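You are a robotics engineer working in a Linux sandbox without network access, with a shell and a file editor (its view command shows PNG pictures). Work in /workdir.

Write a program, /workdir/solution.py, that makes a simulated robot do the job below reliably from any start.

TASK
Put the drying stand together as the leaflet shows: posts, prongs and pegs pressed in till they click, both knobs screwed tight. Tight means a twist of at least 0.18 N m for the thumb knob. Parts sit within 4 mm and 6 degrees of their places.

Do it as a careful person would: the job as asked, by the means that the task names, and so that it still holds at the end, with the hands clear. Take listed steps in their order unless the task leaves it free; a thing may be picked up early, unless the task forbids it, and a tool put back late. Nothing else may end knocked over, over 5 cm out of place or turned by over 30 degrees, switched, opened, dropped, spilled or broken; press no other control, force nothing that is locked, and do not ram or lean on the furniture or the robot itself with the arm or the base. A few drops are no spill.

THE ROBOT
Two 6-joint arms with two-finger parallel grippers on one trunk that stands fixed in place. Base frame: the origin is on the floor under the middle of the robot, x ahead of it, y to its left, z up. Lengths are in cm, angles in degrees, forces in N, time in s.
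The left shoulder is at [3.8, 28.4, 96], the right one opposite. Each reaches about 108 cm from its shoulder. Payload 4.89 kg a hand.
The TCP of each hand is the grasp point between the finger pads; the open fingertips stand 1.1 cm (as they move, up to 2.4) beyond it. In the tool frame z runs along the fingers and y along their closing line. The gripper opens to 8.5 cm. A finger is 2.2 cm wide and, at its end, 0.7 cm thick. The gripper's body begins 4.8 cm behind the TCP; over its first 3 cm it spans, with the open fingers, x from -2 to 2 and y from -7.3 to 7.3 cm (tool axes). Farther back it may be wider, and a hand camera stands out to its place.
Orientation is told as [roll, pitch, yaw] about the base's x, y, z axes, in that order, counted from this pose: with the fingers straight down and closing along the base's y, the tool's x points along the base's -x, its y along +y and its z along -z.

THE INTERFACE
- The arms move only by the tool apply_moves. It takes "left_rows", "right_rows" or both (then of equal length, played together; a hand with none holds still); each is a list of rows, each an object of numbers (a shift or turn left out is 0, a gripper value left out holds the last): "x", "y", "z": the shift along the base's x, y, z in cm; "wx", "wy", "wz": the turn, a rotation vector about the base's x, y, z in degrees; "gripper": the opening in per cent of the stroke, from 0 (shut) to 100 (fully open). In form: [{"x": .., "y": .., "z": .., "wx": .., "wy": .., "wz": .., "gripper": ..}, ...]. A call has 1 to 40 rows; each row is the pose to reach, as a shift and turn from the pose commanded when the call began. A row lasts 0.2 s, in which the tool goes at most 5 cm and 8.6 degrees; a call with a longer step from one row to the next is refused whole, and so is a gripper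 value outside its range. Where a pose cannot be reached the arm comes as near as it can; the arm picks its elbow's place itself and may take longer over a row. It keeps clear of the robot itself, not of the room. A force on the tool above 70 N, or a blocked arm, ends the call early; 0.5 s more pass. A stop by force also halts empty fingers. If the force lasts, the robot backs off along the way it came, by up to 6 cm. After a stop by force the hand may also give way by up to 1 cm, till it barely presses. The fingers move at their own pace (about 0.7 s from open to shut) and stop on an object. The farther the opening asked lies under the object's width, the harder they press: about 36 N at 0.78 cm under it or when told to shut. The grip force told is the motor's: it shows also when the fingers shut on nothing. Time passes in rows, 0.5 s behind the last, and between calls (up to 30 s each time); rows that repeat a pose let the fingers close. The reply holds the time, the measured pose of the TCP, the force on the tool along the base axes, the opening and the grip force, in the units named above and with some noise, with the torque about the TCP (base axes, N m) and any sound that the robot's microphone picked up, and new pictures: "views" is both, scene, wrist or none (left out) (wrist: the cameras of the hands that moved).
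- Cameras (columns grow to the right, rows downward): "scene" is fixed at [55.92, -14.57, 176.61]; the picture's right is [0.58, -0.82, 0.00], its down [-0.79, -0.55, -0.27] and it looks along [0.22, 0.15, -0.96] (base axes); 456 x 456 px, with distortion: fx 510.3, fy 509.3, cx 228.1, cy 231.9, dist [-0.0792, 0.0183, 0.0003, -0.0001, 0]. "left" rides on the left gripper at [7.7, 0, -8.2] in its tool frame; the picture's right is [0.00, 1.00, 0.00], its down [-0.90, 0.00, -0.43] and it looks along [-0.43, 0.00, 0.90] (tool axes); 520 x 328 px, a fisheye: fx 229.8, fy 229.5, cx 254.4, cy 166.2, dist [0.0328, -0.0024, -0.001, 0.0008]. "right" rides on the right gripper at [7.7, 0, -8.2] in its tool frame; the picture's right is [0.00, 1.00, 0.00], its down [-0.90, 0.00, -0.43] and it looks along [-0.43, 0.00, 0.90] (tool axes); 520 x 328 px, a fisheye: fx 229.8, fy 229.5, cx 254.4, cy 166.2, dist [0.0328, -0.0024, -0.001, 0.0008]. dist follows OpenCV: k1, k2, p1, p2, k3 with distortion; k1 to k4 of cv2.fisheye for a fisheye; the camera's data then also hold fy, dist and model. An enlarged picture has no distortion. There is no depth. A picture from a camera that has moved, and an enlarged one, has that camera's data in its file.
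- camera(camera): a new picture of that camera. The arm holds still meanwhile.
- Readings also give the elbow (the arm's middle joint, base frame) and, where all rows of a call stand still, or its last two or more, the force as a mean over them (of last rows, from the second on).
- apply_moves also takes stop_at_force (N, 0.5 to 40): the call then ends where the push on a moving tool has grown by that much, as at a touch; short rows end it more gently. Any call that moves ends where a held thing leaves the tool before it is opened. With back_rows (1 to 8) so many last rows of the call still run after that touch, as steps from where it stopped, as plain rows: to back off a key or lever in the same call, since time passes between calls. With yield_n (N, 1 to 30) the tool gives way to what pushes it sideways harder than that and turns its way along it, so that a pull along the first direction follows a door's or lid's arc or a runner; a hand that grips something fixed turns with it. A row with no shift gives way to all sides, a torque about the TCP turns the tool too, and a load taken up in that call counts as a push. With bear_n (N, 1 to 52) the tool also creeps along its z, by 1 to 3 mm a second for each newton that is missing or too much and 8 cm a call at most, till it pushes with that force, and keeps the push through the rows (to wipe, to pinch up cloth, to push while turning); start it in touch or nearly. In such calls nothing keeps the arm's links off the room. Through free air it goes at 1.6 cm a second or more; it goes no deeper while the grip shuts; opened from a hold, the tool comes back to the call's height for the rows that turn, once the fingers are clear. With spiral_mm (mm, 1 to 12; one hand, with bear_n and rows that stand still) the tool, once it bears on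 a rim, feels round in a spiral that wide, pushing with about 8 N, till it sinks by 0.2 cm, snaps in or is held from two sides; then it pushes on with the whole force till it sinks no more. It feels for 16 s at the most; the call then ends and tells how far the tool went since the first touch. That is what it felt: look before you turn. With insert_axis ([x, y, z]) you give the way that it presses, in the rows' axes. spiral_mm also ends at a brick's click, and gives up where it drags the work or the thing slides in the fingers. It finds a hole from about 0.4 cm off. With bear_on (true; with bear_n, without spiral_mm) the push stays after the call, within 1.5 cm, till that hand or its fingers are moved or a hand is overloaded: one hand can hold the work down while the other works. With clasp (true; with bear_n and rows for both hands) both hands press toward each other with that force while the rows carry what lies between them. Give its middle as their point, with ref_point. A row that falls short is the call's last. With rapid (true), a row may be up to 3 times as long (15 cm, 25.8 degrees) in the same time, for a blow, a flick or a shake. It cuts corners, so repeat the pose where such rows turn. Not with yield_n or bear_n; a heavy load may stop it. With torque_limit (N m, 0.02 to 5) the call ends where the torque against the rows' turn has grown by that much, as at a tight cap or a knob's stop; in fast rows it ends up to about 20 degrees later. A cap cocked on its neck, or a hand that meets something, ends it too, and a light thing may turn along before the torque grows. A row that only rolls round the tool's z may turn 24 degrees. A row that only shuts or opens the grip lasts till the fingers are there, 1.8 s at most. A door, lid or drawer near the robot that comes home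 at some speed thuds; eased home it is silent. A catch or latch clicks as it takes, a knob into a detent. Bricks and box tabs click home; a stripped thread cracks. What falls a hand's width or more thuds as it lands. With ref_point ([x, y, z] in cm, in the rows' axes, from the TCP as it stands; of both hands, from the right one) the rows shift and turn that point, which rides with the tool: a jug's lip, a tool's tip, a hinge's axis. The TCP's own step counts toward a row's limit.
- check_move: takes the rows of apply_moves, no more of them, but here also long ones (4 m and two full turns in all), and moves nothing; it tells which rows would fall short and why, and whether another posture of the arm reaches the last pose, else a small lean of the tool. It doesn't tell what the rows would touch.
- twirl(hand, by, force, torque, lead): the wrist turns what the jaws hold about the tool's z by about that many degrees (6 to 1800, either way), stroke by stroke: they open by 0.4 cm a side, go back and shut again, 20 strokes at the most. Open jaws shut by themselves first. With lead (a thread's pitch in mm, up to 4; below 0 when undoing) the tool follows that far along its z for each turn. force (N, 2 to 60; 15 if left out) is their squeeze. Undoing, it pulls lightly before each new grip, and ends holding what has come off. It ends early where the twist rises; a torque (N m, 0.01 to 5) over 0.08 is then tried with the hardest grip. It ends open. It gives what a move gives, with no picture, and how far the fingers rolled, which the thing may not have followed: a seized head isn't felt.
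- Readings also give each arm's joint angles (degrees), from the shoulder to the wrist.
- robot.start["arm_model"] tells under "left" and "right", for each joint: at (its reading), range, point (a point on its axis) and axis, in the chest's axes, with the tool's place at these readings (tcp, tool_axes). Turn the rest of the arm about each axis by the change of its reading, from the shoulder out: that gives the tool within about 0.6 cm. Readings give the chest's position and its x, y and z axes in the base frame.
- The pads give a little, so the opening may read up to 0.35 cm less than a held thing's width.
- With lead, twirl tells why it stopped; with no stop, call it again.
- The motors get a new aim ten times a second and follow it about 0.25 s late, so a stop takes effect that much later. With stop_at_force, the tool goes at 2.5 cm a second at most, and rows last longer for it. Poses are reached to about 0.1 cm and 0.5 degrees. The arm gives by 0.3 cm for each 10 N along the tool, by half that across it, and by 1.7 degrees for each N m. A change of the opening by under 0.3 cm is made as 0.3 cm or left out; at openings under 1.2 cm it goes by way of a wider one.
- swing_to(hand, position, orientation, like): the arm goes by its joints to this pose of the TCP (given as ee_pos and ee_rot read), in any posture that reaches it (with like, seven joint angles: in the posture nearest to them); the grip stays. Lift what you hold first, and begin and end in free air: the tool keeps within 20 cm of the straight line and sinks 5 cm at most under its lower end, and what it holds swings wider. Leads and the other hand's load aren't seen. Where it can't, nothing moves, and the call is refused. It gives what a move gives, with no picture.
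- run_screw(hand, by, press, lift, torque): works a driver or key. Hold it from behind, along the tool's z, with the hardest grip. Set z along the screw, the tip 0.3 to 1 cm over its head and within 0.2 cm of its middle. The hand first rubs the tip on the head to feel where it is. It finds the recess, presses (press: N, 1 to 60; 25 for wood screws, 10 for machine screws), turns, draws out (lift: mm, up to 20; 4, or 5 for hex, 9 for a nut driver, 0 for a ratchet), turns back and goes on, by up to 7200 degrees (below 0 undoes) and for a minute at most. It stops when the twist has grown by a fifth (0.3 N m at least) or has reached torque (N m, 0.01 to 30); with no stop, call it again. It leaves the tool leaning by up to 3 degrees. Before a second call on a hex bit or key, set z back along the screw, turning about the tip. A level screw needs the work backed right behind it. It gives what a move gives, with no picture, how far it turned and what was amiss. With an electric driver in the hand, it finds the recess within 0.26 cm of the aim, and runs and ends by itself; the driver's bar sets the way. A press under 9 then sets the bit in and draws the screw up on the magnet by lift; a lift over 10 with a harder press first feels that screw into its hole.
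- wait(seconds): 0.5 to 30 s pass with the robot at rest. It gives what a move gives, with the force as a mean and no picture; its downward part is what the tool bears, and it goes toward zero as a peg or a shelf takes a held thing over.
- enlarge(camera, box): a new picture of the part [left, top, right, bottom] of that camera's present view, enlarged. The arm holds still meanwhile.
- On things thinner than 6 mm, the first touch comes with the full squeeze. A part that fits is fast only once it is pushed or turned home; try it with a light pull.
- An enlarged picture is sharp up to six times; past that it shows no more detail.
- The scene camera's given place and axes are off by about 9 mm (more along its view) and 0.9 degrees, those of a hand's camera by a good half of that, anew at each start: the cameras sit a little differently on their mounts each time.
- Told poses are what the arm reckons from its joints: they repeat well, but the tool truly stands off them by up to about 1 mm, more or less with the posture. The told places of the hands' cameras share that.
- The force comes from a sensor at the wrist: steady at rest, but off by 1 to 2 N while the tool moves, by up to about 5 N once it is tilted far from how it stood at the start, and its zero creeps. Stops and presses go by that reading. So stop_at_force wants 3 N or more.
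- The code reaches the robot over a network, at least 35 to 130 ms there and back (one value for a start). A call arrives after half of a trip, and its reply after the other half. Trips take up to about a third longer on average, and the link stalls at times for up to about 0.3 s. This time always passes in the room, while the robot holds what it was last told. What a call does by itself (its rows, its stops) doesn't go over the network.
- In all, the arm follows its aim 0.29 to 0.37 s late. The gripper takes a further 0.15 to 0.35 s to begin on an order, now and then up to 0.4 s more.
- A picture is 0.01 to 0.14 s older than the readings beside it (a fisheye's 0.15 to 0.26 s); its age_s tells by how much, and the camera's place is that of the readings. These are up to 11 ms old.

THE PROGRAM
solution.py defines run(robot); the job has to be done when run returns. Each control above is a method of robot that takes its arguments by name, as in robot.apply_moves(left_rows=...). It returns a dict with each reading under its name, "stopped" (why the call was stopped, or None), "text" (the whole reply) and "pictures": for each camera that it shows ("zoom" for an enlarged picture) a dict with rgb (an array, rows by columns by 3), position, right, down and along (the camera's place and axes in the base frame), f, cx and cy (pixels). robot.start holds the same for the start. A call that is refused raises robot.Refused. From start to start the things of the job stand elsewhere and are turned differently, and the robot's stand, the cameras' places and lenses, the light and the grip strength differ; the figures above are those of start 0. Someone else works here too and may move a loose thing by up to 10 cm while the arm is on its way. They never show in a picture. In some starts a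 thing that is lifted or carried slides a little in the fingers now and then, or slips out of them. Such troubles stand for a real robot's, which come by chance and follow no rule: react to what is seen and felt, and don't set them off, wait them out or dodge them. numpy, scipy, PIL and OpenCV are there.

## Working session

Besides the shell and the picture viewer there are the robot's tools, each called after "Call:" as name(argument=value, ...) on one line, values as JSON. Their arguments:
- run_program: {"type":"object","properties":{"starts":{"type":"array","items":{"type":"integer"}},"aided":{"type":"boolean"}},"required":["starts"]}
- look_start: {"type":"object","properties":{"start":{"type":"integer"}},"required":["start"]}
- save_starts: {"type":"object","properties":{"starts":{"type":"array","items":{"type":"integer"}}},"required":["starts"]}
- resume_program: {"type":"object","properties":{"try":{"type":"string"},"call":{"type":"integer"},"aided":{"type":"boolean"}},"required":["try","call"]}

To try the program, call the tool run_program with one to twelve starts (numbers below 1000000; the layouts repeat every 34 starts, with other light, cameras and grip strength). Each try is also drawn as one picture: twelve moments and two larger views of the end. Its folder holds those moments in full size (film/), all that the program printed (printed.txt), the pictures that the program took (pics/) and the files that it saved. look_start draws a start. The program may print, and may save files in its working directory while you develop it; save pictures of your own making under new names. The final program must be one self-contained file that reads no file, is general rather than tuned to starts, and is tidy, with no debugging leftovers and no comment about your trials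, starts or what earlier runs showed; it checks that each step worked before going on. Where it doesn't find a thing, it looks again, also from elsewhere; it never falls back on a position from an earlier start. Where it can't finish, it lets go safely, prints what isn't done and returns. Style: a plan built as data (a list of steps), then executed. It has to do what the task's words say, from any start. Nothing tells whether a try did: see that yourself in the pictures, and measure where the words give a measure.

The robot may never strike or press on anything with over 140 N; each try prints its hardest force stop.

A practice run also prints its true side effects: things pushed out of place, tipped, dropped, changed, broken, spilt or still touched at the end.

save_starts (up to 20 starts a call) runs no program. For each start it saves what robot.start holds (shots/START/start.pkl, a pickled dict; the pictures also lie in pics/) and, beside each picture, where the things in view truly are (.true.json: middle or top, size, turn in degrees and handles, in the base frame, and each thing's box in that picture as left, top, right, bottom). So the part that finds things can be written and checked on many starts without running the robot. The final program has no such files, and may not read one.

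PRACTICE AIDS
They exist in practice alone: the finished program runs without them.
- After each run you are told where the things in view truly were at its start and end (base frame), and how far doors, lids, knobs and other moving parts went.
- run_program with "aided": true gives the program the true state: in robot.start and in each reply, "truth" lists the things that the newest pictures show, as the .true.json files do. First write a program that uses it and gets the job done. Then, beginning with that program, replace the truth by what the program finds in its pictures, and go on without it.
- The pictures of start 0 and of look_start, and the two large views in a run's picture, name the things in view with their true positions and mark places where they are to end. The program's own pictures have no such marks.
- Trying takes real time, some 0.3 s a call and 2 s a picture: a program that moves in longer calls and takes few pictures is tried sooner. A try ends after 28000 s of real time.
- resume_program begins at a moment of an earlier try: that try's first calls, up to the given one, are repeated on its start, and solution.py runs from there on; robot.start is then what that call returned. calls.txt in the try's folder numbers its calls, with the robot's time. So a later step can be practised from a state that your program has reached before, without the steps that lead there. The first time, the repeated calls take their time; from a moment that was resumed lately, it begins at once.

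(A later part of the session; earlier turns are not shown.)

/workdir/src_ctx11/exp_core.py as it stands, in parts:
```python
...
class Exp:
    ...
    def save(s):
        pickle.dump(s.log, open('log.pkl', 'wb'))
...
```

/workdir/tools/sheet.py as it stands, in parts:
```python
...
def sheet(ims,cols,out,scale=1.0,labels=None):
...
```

View /workdir/runs/030_start27/film.png

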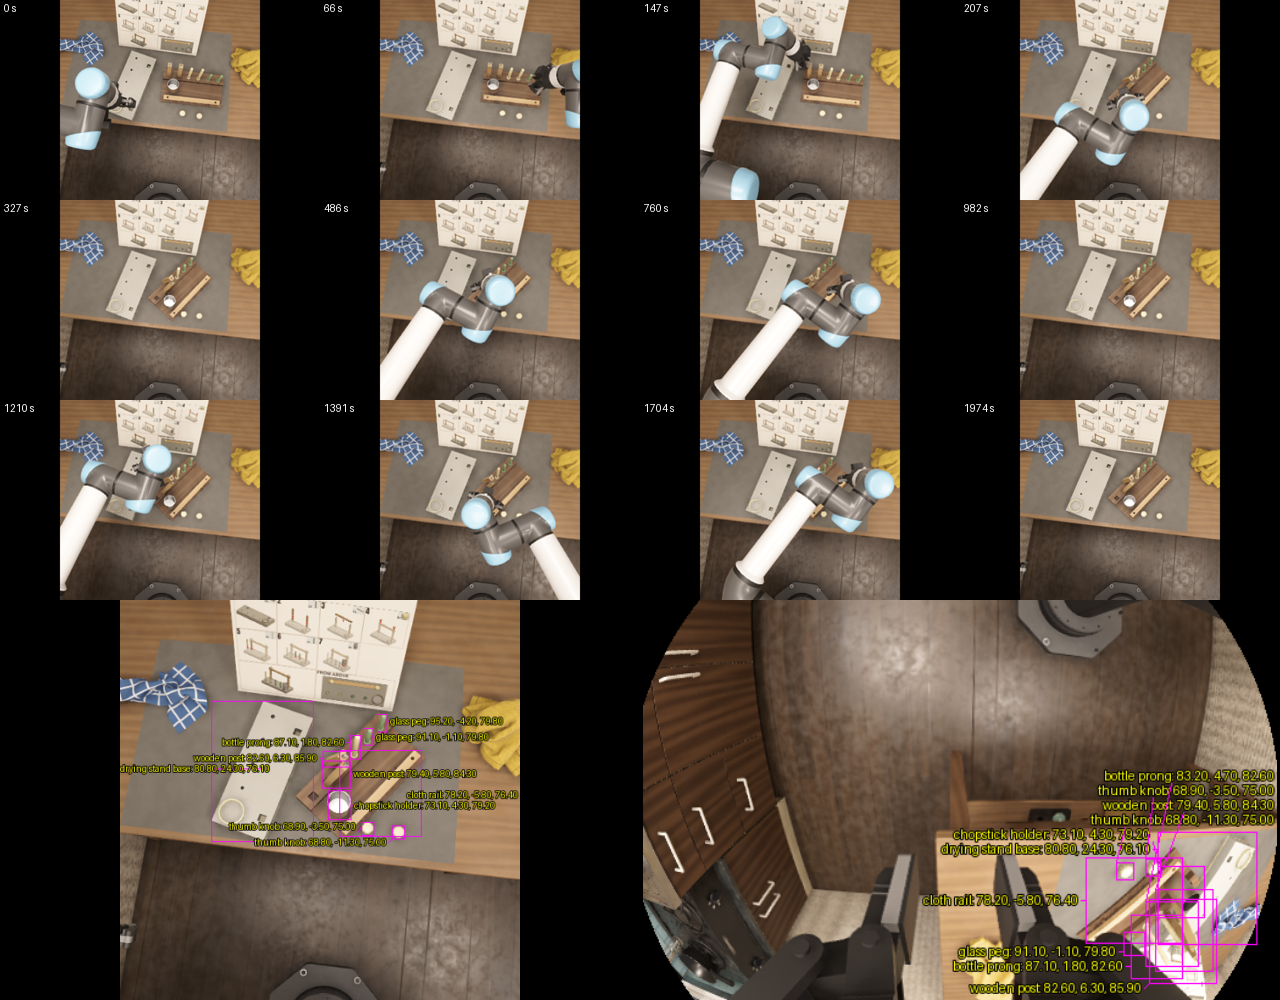

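View /workdir/runs/030_start29/film.png

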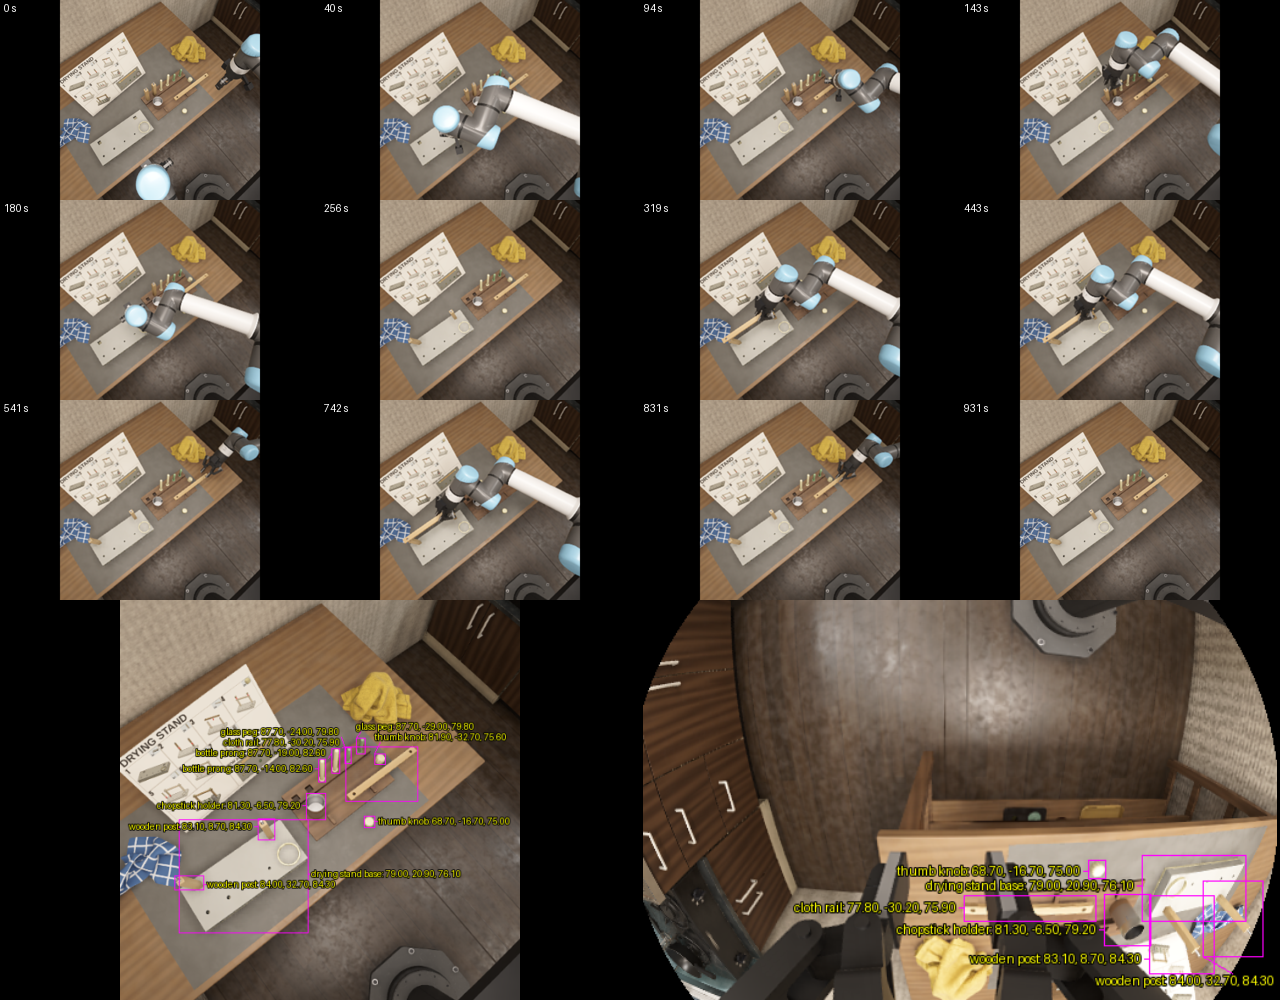

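```bash
cd /workdir; awk '$2>135 && $2<232' runs/030_start27/calls.txt | awk '{printf "%s:%s:%s ", $1,$2,substr($4,1,3)}'; echo; ls runs/030_start27/pics | grep png | sed -n 20,48p | tr '\n' ' '; echo; cat runs/030_start27/pics/$(ls runs/030_start27/pics | grep json | sed -n 30p) | head -c 700; echo; ls runs/030_start29/pics | grep png | sed -n 30,86p | tr '\n' ' '
```

```text
51:139.9:app 52:144.2:app 53:145.4:app 54:145.6:cam 55:147.4:app 56:150.7:app 57:150.8:cam 58:152.6:app 59:155.5:app 60:155.6:cam 61:159.3:app 62:159.4:cam 63:159.5:enl 64:160.8:app 65:162.6:app 66:165.6:app 67:165.6:cam 68:181.0:app 69:182.8:app 70:182.8:cam 71:186.4:app 72:186.5:cam 73:193.6:app 74:193.6:cam 75:196.6:app 76:196.7:cam 77:199.7:app 78:199.7:cam 79:207.1:app 80:207.1:cam 81:210.3:app 82:210.4:cam 83:213.6:app 84:213.6:cam 85:218.6:app 86:218.6:cam 87:221.8:app 88:221.9:cam 89:225.0:app 90:225.1:cam 91:230.4:app 92:230.5:cam 
049_right.png 051_right.png 054_right.png 056_right.png 059_right.png 061_right.png 063_right.png 068_left.png 072_left.png 076_left.png 078_left.png 079_zoom.png 084_scene.png 088_left.png 090_left.png 093_left.png 095_left.png 097_left.png 100_left.png 102_left.png 104_left.png 107_left.png 109_left.png 111_left.png 114_left.png 116_left.png 118_left.png 121_left.png 123_left.png 
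{"position": [58.02, 25.4, 100.33], "right": [0.2445, 0.9696, -0.0041], "down": [0.6544, -0.1619, 0.7386], "along": [0.7155, -0.1833, -0.6741], "f": 229.8, "cx": 254.4, "cy": 166.2, "fy": 229.5, "dist": [0.0328, -0.0024, -0.001, 0.0008], "model": "fisheye", "age_s": 0.214}
077_right.png 079_zoom.png 101_right.png 106_left.png 109_left.png 113_left.png 115_left.png 116_zoom.png 136_left.png 141_right.png 144_scene.png 146_right.png 148_right.png 152_right.png 155_right.png 158_right.png 161_right.png 162_zoom.png 183_right.png 188_right.png 189_zoom.png 230_right.png 231_zoom.png 272_right.png 273_zoom.png 289_scene.png 291_left.png 293_left.png 295_left.png 298_right.png 300_right.png 302_right.png 306_right.png 309_right.png 312_right.png 314_right.png 315_zoom.png 355_right.png 356_zoom.png 396_right.png 397_zoom.png 437_right.png 438_zoom.png 454_scene.png 456_left.png 458_left.png 460_left.png 463_right.png 465_right.png 467_right.png 470_right.png 473_right.png 477_right.png 479_right.png 480_zoom.png 515_right.png 516_zoom.png 
```

```bash
cd /workdir; cat > tools/mont.py <<'EOF'
# mont.py RUN cols name...
import sys,glob
from PIL import Image,ImageDraw
d='/workdir/runs/%s/pics/'%sys.argv[1]; cols=int(sys.argv[2]); N=sys.argv[3:]
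ims=[Image.open(glob.glob(d+n+'_*.png')[0]).convert('RGB') for n in N]
W,H=520,max(i.size[1] for i in ims); H=min(H,520)
S=Image.new('RGB',(W*cols,H*((len(ims)+cols-1)//cols)))
for k,(i,n) in enumerate(zip(ims,N)):
    i.thumbnail((W,H)); ImageDraw.Draw(i).text((3,3),n,fill=(255,0,255)); S.paste(i,(k%cols*W,k//cols*H))
S.save('/workdir/pics/sheet.png')
EOF
python tools/mont.py 030_start27 3 068 072 076 078 079 084; cp pics/sheet.png pics/a.png; python tools/mont.py 030_start29 3 158 161 162 188 189 315
```

```text
(no output)
```

View /workdir/pics/a.png

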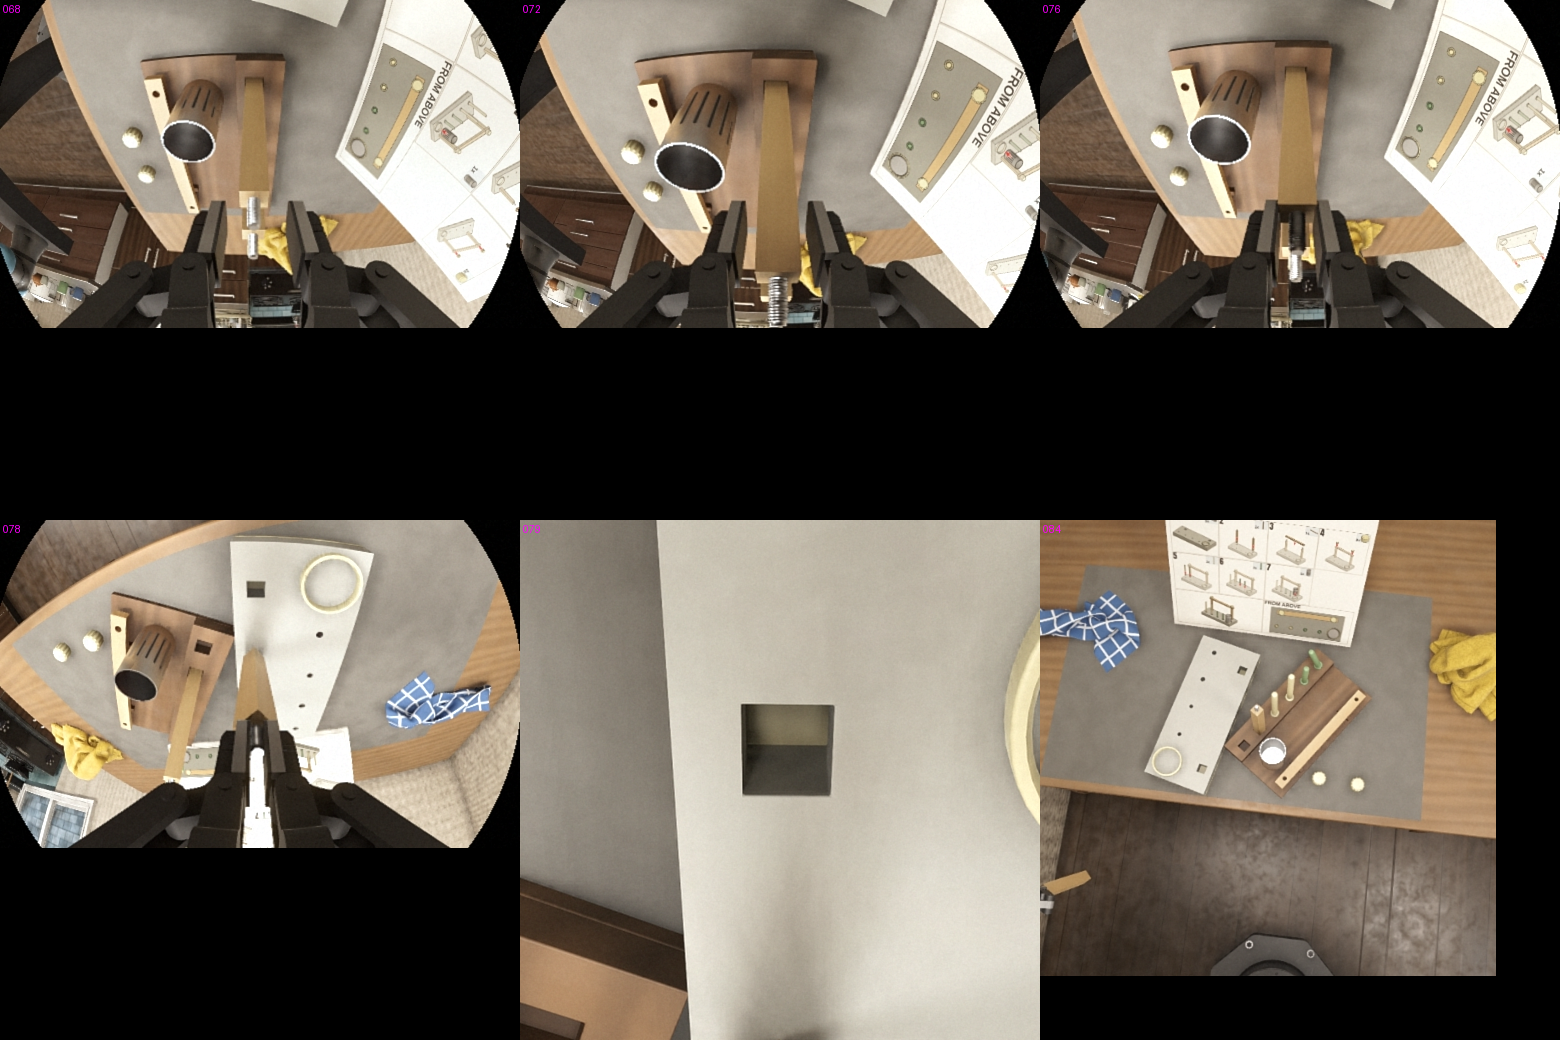

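View /workdir/pics/sheet.png

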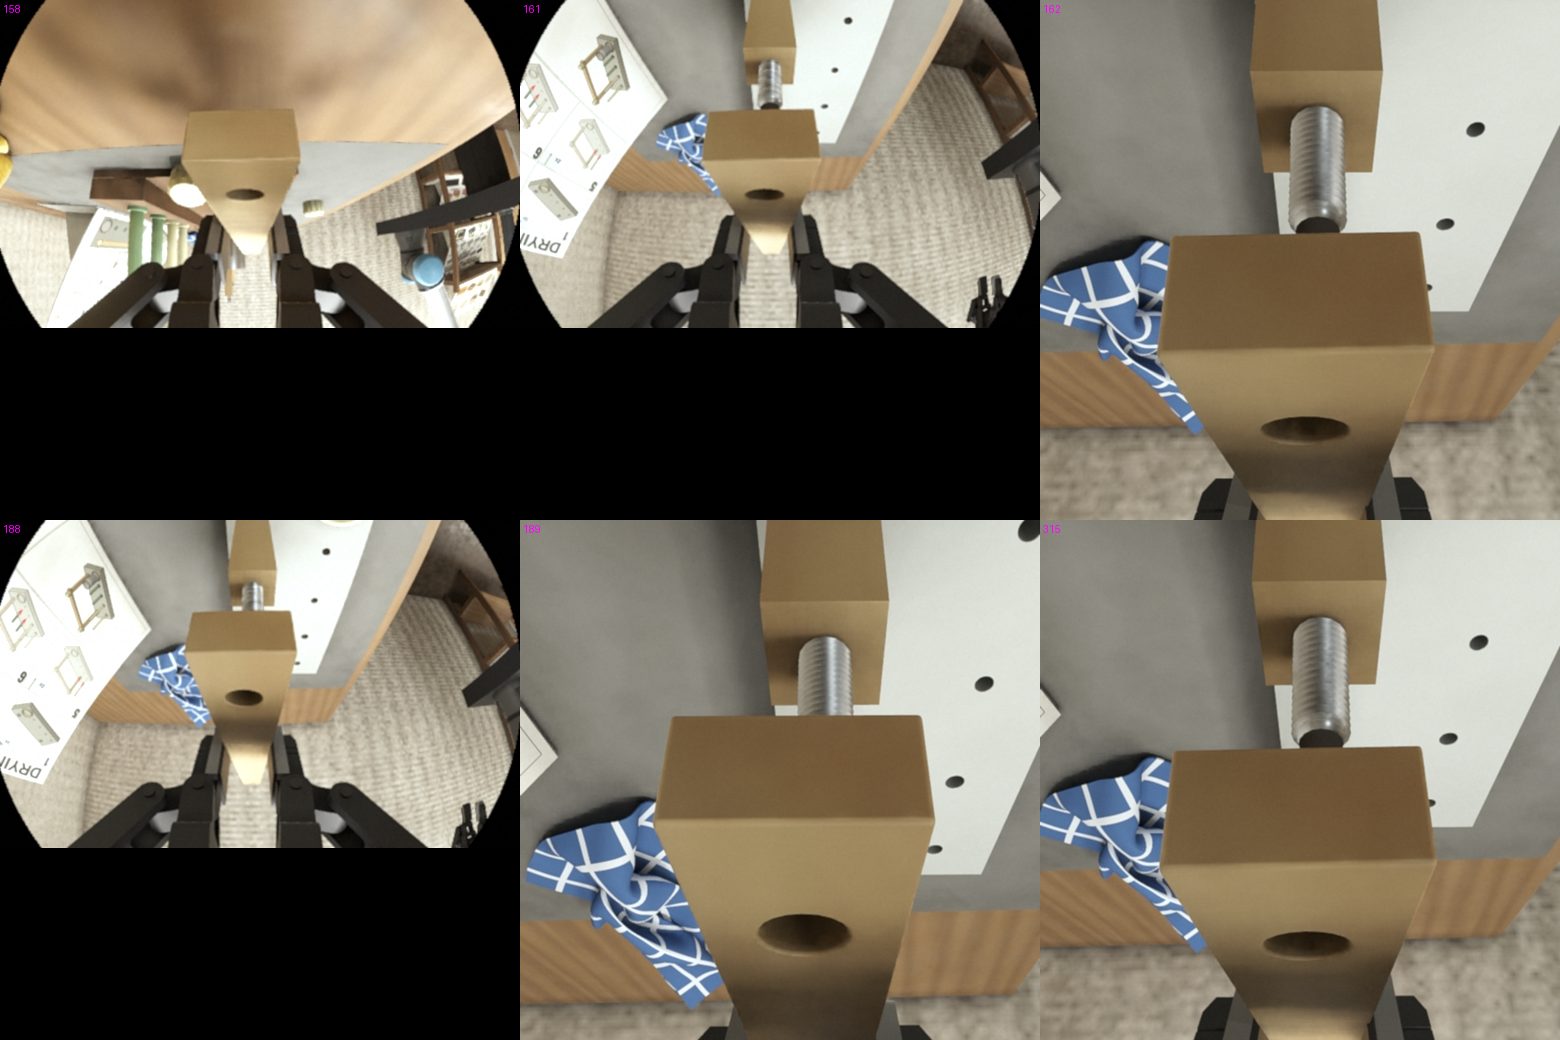

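Call:
save_starts(starts=[27,29,32])

```text
shots/27: start.pkl, pics/000_scene.true.json, pics/000_right.true.json, pics/000_left.true.json
shots/29: start.pkl, pics/000_scene.true.json, pics/000_right.true.json, pics/000_left.true.json
shots/32: start.pkl, pics/000_scene.true.json, pics/000_right.true.json, pics/000_left.true.json
```

```bash
cd /workdir; cat tools/rec.py | head -70; ls runs/030_start29/pics | grep png | sed -n 1,30p | tr '\n' ' '; grep -n "def fingertip" -A4 src/30_arm.py; grep -n "PAD_LENGTH" src/30_arm.py | head -2; sed -n 60,135p src/40_planning.py
```

```text
from lib import *
import pickle,cv2,numpy as np
from sheet import sheet
def records(d):
    out=[]
    with open(d+'/rec.pkl','rb') as f:
        while True:
            try: n,k,r=pickle.load(f)
            except EOFError: return out
            for p in r['pictures'].values(): p['rgb']=cv2.imdecode(p['rgb'],1)
            out.append((n,k,r))
def views(S,d):
    """all pictures of a run as Views (index, cam, view, reply)"""
    R=records(d); rb=type('R',(),{'start':R[0][2]}); b=S.Body(rb); V=[]
    for i,(n,k,r) in enumerate(R[1:],1):
        if 'left_ee_pos' in r: b.readings=r
        for c,p in r['pictures'].items():
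            cam=k.get('camera',c); v=S.View(p,b.cameras[cam],b.screens()); v.rgb=p['rgb']; v.cam=cam; v.index=i; v.truth=r.get('truth'); v.tools={h:b.tool(h) for h in S.HANDS}; v.gaps={h:b.gap(h) for h in S.HANDS}; V.append(v)
    return b,V
def overlay(S,v,things,only=None,scale=1,col=(255,0,255),crop=None):
    im=cv2.resize(v.rgb,None,fx=scale,fy=scale,interpolation=cv2.INTER_CUBIC); U=[]
    for t in only or things:
        far=S.length(t.middle-v.eye)
        e=S.visible_outline(t,v,things,max(5*far/v.focal[0]/scale,t.shape.girth/200))
        if len(e):
            u=(v.pixels(S.place(t.pose,e.points))+.5)*scale-.5; U.append(u)
            for x,y in u: cv2.circle(im,(int(round(x)),int(round(y))),0,col,-1)
    if crop and U:
        c=np.vstack(U); c=((c.min(0)+c.max(0))/2).astype(int); x=max(0,min(c[0]-crop//2,im.shape[1]-crop)); y=max(0,min(c[1]-crop//2,im.shape[0]-crop)); im=im[y:y+crop,x:x+crop]
    return im
def iviews(S,d,keep=lambda i,k,r:True):
    """like views(), but one at a time; yields (body, view)"""
    b=None
    with open(d+'/rec.pkl','rb') as f:
        i=-1
        while True:
            try: n,k,r=pickle.load(f); i+=1
            except Exception: return
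            if b is None: b=S.Body(type('R',(),{'start':r})); continue
            if 'left_ee_pos' in r: b.readings=r
            for c,p in r['pictures'].items():
                cam=k.get('camera',c)
                if b.cameras[cam].grey is not None and not keep(i,k,r): continue
                p['rgb']=cv2.imdecode(p['rgb'],1); v=S.View(p,b.cameras[cam],b.screens()); v.rgb=p['rgb']; v.cam=cam; v.index=i; v.truth=r.get('truth'); v.tools={h:b.tool(h) for h in S.HANDS}; v.gaps={h:b.gap(h) for h in S.HANDS}
                yield b,v
000_left.png 000_right.png 000_scene.png 006_scene.png 009_left.png 011_left.png 014_left.png 016_left.png 021_right.png 023_right.png 026_right.png 028_right.png 031_right.png 033_right.png 036_right.png 038_right.png 041_right.png 044_right.png 046_right.png 049_right.png 051_right.png 054_right.png 056_right.png 059_right.png 061_right.png 064_right.png 068_right.png 071_right.png 075_right.png 077_right.png 91:def fingertip(gap):
92-    return knuckle(gap)[1] + 4.45
93-
94-
95-def hand_spheres(gap):
11:PAD_LENGTH, PAD_HALF_WIDTH = 3.75, 1.1
                 for grip, cost in ways for roll in (13, -13, 26, -26) if cost < 1.6]
    if shape.name != "rail" and slant > 20:
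        ways += shallow_grips(shape, [side * tilt for side in (1, -1) for tilt in range(46, 135, 11)])
    return ways


def equivalents(shape, frame, step=10):
    """All poses in which a part looks the same as in this one."""
    count = shape.symmetry or 360 // step
    return np.array([frame @ yawed(360 * i / count) for i in range(count)])


def opening(shape):
    """How far the fingers open to take a part or to leave it."""
    return shape.width + 1.3


def load_spheres(shape, grip):
    """The spheres of a part that is held with this grip, in the tool frame."""
    return np.c_[place(inverse(grip), shape.core), shape.spheres[:, 3]]


def strain(joints):
    """A cost for postures near the arm's limits."""
    return (np.maximum(0, 32 - joints[..., 2]) / 10 + np.maximum(0, np.abs(joints[..., 5]) - 120) / 60
            + np.abs(joints[..., 4] - 90) / 60 + np.abs(joints[..., 5]) / 500)


def crowding(room):
    """A cost for a small clearance; infinite for none."""
    return np.where(room > 0.08, 3 * np.maximum(0, 1 - room / 1.2) ** 2, np.inf)


@dataclass
class Visit:
    """The tool's pose where it takes or leaves a part, and the shift that frees the open hand.

    For a knob, sweep is how far the hand can turn it from there in one stroke.
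    """
    tool: np.ndarray
    away: np.ndarray
    cost: float
    sweep: float = 0.0


def room_to_work(hand, shape, joints, solids):
    """The arm's clearance with the fingers on a part, and with them opened from it."""
    spheres = np.vstack([hand_spheres(shape.width), hand_spheres(opening(shape))])
    return arm_clearance(hand, joints, spheres, solids)


def best_visit(hand, shape, grip, frames, rise, solids):
    """The best of these poses of a part for a grip; the part has to go up and down by rise."""
    tools = frames @ grip
    low, high = solve(hand, tools), solve(hand, shifted(tools, rise * UP))
    keep = in_range(low) & in_range(high) & (np.abs(low - high).max(axis=1) < 60)
    if not keep.any():
        return None
    frames, tools, low, high = frames[keep], tools[keep], low[keep], high[keep]
    spread = hand_spheres(opening(shape))
    room = np.min([room_to_work(hand, shape, low + (high - low) / rise, solids),
                   arm_clearance(hand, high, hand_spheres(shape.width), solids),
                   np.maximum(0.2, arm_clearance(hand, high, load_spheres(shape, grip), solids))], axis=0)
    cost = (crowding(room) + crowding(room_to_work(hand, shape, low, solids)) / 4
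            + np.maximum(strain(low), strain(high)))
    best = None
    for i in np.argsort(cost)[:4]:
        if np.isinf(cost[i]) or (best and best.cost <= cost[i]):
            break
        own = [solid.at(frames[i]) for solid in shape.solids]
        for rank, way in enumerate((-tools[i, :3, 2], frames[i, :3, 2], UP)):
            line = np.array([shifted(tools[i], way * far) for far in np.linspace(0.9, APPROACH, 8)])
            joints = solve(hand, line)
            others = arm_clearance(hand, joints, spread, solids)
            if np.abs(joints - low[i]).max() < 60 and hand_clearance(line, spread, own).min() > 0:
                total = (cost[i] - crowding(room[i]) + crowding(min(room[i], others.min()))
```

```bash
cd /workdir; wc -l src/*.py; cat src/80_handling.py
```

```text
   168 src/10_geometry.py
   143 src/20_things.py
   141 src/30_arm.py
   379 src/40_planning.py
   371 src/50_vision.py
   180 src/60_body.py
   161 src/70_cell.py
   344 src/75_finding.py
   234 src/80_handling.py
   251 src/85_fitting.py
   110 src/90_plan.py
    41 src/dev_drop.py
   100 src/dev_rec.py
    55 src/exp_core.py
  2678 total


# ---------------------------------------------------------------------------- taking and leaving

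def holds(cell, hand):
    """Whether the fingers are still shut on their part."""
    return abs(cell.body.gap(hand) - cell.held[hand].shape.width) < 0.45


def let_go(cell, hand):
    """Open the fingers and draw them off the part."""
    part = cell.carried(hand)
    cell.body.relax(hand)
    cell.body.grip(hand, opening(part.shape))
    cell.held.pop(hand).grip = None
    cell.body.shift(hand, cell.way_out, step=0.5, stop_at_force=15)
    return part


def reach_for(cell, transfer, visit):
    """Bring the open fingers round a part, after a last look at it and its neighbours."""
    body, hand, part = cell.body, transfer.hand, transfer.part
    part.pose[:3, :3] = (visit.tool @ inverse(transfer.grip))[:3, :3]
    if body.gap(hand) > opening(part.shape) + 0.2:
        body.grip(hand, opening(part.shape))
    cell.travel(hand, shifted(part.pose @ transfer.grip, visit.away))
    cell.way_out = visit.away
    body.grip(hand, opening(part.shape))
    view = body.look(hand)
    gone = [thing for thing in cell.things
            if thing.is_loose and thing.shape is not LEAFLET and length(thing.middle - part.middle) < 18
            and thing is not part and is_gone(cell, thing, view)]
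    turn = 1.5 if part.shape.name == "rail" else 0.1
    if refine({part: sliding(part, 0.3, turn)}, [view], cell.things, FINE)[part] < 0.33 - cell.trust(part):
        gone.append(part)
    if gone:
        cell.forget(*gone)
        raise Trouble(f"the {gone[0].shape.name} is not where it was")
    tool = part.pose @ transfer.grip
    if (body.line(hand, shifted(tool, 0.7 * visit.away), stop_at_force=7)
            or body.line(hand, tool, step=0.45, stop_at_force=7)
            or is_gone(cell, part, body.look(hand))):
        body.line(hand, shifted(tool, visit.away))
        cell.forget(part)
        raise Trouble(f"the hand has not got round the {part.shape.name}")


def close_on(cell, transfer):
    """Shut the fingers on the part that they stand round."""
    hand, part = transfer.hand, transfer.part
    cell.body.grip(hand, part.shape.width - 0.6 if part.shape is HOLDER else 0)
    part.grip, cell.held[hand] = transfer.grip, part
    if not holds(cell, hand):
        cell.forget(let_go(cell, hand))
        raise Trouble(f"the fingers have missed the {part.shape.name}")


def has_slid(part, grip, limit):
    """Whether a held part has swung, or slid by over a limit, since it was held with this grip."""
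    return length(turn_between(grip, part.grip)) > 3 or length((grip - part.grip)[:3, 3]) > limit


def take(cell, transfer):
    """Pick a part up, and see that it has come along."""
    hand, part = transfer.hand, transfer.part
    reach_for(cell, transfer, transfer.pick)
    close_on(cell, transfer)
    cell.taken_from, cell.attempts = Goal(part.pose, LIFT), 1
    stopped = cell.body.shift(hand, LIFT * UP, step=0.4, stop_at_force=15)
    if stopped:
        raise Trouble(stopped)
    refit_load(cell, hand, [cell.body.look(hand)])
    if part.shape.name in ("rail", "knob") and length((part.grip - transfer.grip)[:3, 3]) > 0.8:
        put_back(cell, hand)
        raise Trouble(f"the {part.shape.name} has slid to the very fingertips")
    if not has_slid(part, transfer.grip, 1.0):
        part.grip = transfer.grip


def refit_load(cell, hand, views):
    """Measure how a part lies in the fingers, where it may have slid down or swung."""
    if not holds(cell, hand):
        raise Trouble("the part has slipped out of the fingers")
    part, tool = cell.carried(hand), cell.body.tool(hand)
    others = [thing for thing in cell.things if thing is not part]
    reaches = (0.3, 0.15, 0.1) if len(views) == 1 else (0.3, 0.15, 0.08, 0.05)

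    def fitted(frames, shifts, loose, doubt):
        way = Thing(part.shape, search(part.shape, frames, shifts, views, 0.15, [])[0][1], part.grip)
        refine({way: loose}, views, others, reaches)
        return agreement(way, views, others) - doubt, way.pose

    drops = grid((0, 0), (-0.3, 0.8 if part.shape is KNOB else 2.0), 0.1)[:, 1:2] * -UP
    ways = [fitted([part.pose], np.zeros((1, 3)), (0.1, 0.08, 0.04, 0.2, 0.6, 0.3), 0),
            fitted([part.pose], drops, (0.1, 0.08, 0.3, 0.2, 0.6, 0.3), 0.06)]
    if part.shape is not KNOB:
        hinge = place(part.pose, part.hinge)
        frames = [turned(part.pose, turn * tool[:3, 1], hinge) for turn in np.arange(-30, 31, 2)]
        ways.append(fitted(frames, drops[::2], (0.15, 0.08, 0.3, 0.2, 4, 0.3), 0.1))
    part.pose = max(ways, key=lambda way: way[0])[1]
    part.grip = inverse(part.pose) @ tool


def hover(cell, hand, goal):
    """Bring the held part over its goal and measure it there.

    Gives the visit, the pose that the part is to have at the goal, and a wide and a close view.
    """
    body, part = cell.body, cell.held[hand]
    for _ in range(3):
        planned = part.grip
        visit = goal.visit(hand, part.shape, planned, cell.solids())
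        if not visit:
            raise Trouble(f"the {part.shape.name} cannot be brought to its place with this grip")
        cell.travel(hand, shifted(visit.tool, goal.rise * UP))
        cell.way_out = visit.away
        wide = body.look(hand)
        focus = place(cell.carried(hand).pose, (-12 * (part.shape.name == "rail"), 0, 0))
        corners = np.array(list(itertools.product((-1, 1), (-1, 1), (-1.4, 0.8))))
        views = [wide, body.zoom(hand, wide, focus + corners * (*[0.7 + part.shape.width / 2] * 2, 2))]
        refit_load(cell, hand, views)
        if not has_slid(part, planned, 0.6):
            break
    return visit, visit.tool @ inverse(planned), views


def square_up(cell, hand, frame):
    """Turn the held part about its foot till it stands as the frame does."""
    for _ in range(3):
        part = cell.carried(hand)
        turn = turn_between(part.pose, frame)
        if not part.shape.symmetry:
            turn -= (turn @ frame[:3, 2]) * frame[:3, 2]
        if length(turn) < (0.15 if part.shape is RAIL else 0.5):
            return
        cell.body.nudge(hand, turn, part.pose[:3, 3])


def lower(cell, hand, point, lowest, force):
    """Lower the held part till it meets this force; gives how high over a point its foot has ended."""
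    above = cell.carried(hand).pose[2, 3] - point[2]
    cell.body.shift(hand, (lowest - above) * UP, step=0.13, stop_at_force=force)
    if not holds(cell, hand):
        raise Trouble("the part has slipped out of the fingers")
    return cell.carried(hand).pose[2, 3] - point[2]


def come_down(cell, hand, point, height, lowest):
    """Bring the held part's foot to a height over a point, then lower it till it touches."""
    for more in (0.9, 0.4):
        cell.body.shift(hand, point + (height + more) * UP - cell.carried(hand).pose[:3, 3],
                        step=0.5, stop_at_force=2 * TOUCH)
    return lower(cell, hand, point, lowest, TOUCH)


def set_down(cell, hand, goal):
    """Put the held part down at a goal and leave it there."""
    _, frame, _ = hover(cell, hand, goal)
    square_up(cell, hand, frame)
    come_down(cell, hand, frame[:3, 3], 1.8, -0.8)
    return let_go(cell, hand)


def put_back(cell, hand):
    """Put the held part where it was taken from or, if its grip does not allow that, on the table."""
    part, solids = cell.held[hand], cell.solids()
    rolls = [0] * (part.shape not in (PRONG, PEG)) + [part.shape.lying] * (part.shape.name != "rail")
    spots = (Goal(spot, LIFT) for roll in rolls
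             for spot in itertools.islice(free_spots(part.shape, roll, solids), 100))
    for goal in itertools.chain([cell.taken_from], spots):
        if goal.visit(hand, part.shape, part.grip, solids):
            cell.forget(set_down(cell, hand, goal))
            return
    raise Trouble(f"no place to put the {part.shape.name} down")


def lay_out(cell, relay):
    """Move a part to a free spot of the table, and measure it as it lies there."""
    take(cell, relay)
    part = set_down(cell, relay.hand, relay.goal)
    cell.things.remove(part)
    shape = RAIL if part.shape is RAIL_ON_EDGE else part.shape
    rest = resting(shape, TABLE, heading(part.pose), shape.lying * (lean(part.pose) > 55))
    share, found = confirm_part(cell, Thing(shape, shifted(rest, part.middle * (1, 1, 0))))
    if share > LIKELY:
        cell.things += found


def shove(cell, part):
    """Push a part that cannot be taken as it lies to a better place; tells whether there was a way."""
    way = (part.shape not in RODS or lean(part.pose) > 20) and plan_shove(part, cell.solids(part))
    if way:
        body, (hand, above, shift) = cell.body, way
        body.grip(hand, 0)
        cell.travel(hand, above)
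        cell.forget(part)
        if not body.shift(hand, -LIFT * UP, step=0.4, stop_at_force=TOUCH):
            body.shift(hand, shift, step=0.4, stop_at_force=TOUCH)
            body.shift(hand, -0.4 * unit(shift))
        body.shift(hand, (above - body.aim[hand])[2, 3] * UP, step=0.5, stop_at_force=15)
    return bool(way)


def fetch(cell, step):
    """Get a step's part into a hand that can take it to its place, if need be by way of the table.

    A grip that has not done after three attempts is taken anew.  A part that has fallen over
    goes first, as it may be in the way.
    """
    for hand, part in list(cell.held.items()):
        cell.attempts += 1
        if (cell.attempts % 4 and part.shape is step.shape
                and step.goal(cell.base).visit(hand, part.shape, part.grip, cell.solids())):
            return hand
        put_back(cell, hand)
    for _ in range(5):
        take_stock(cell, step)
        goal, parts = step.goal(cell.base), [part for part in cell.all(step.shape) if part.is_loose]
        for some in ([part for part in parts if lean(part.pose) > 20], parts):
            direct = [plan_transfer(part, goal, cell.solids(part)) for part in some
                      if part.shape is step.shape and not (part.shape is KNOB and lean(part.pose) > 6)]
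            if any(direct):
                transfer = min(filter(None, direct), key=lambda way: way.cost)
                take(cell, transfer)
                return transfer.hand
            relay = next(filter(None, (plan_relay(part, goal, cell.solids(part)) for part in some)), None)
            if relay:
                lay_out(cell, relay)
                break
        else:
            if not any(shove(cell, part) for part in sorted(parts, key=lambda part: -lean(part.pose))):
                cell.forget(*parts)
                break
    raise Trouble(f"no way to take the {step.shape.name} to its place")
```

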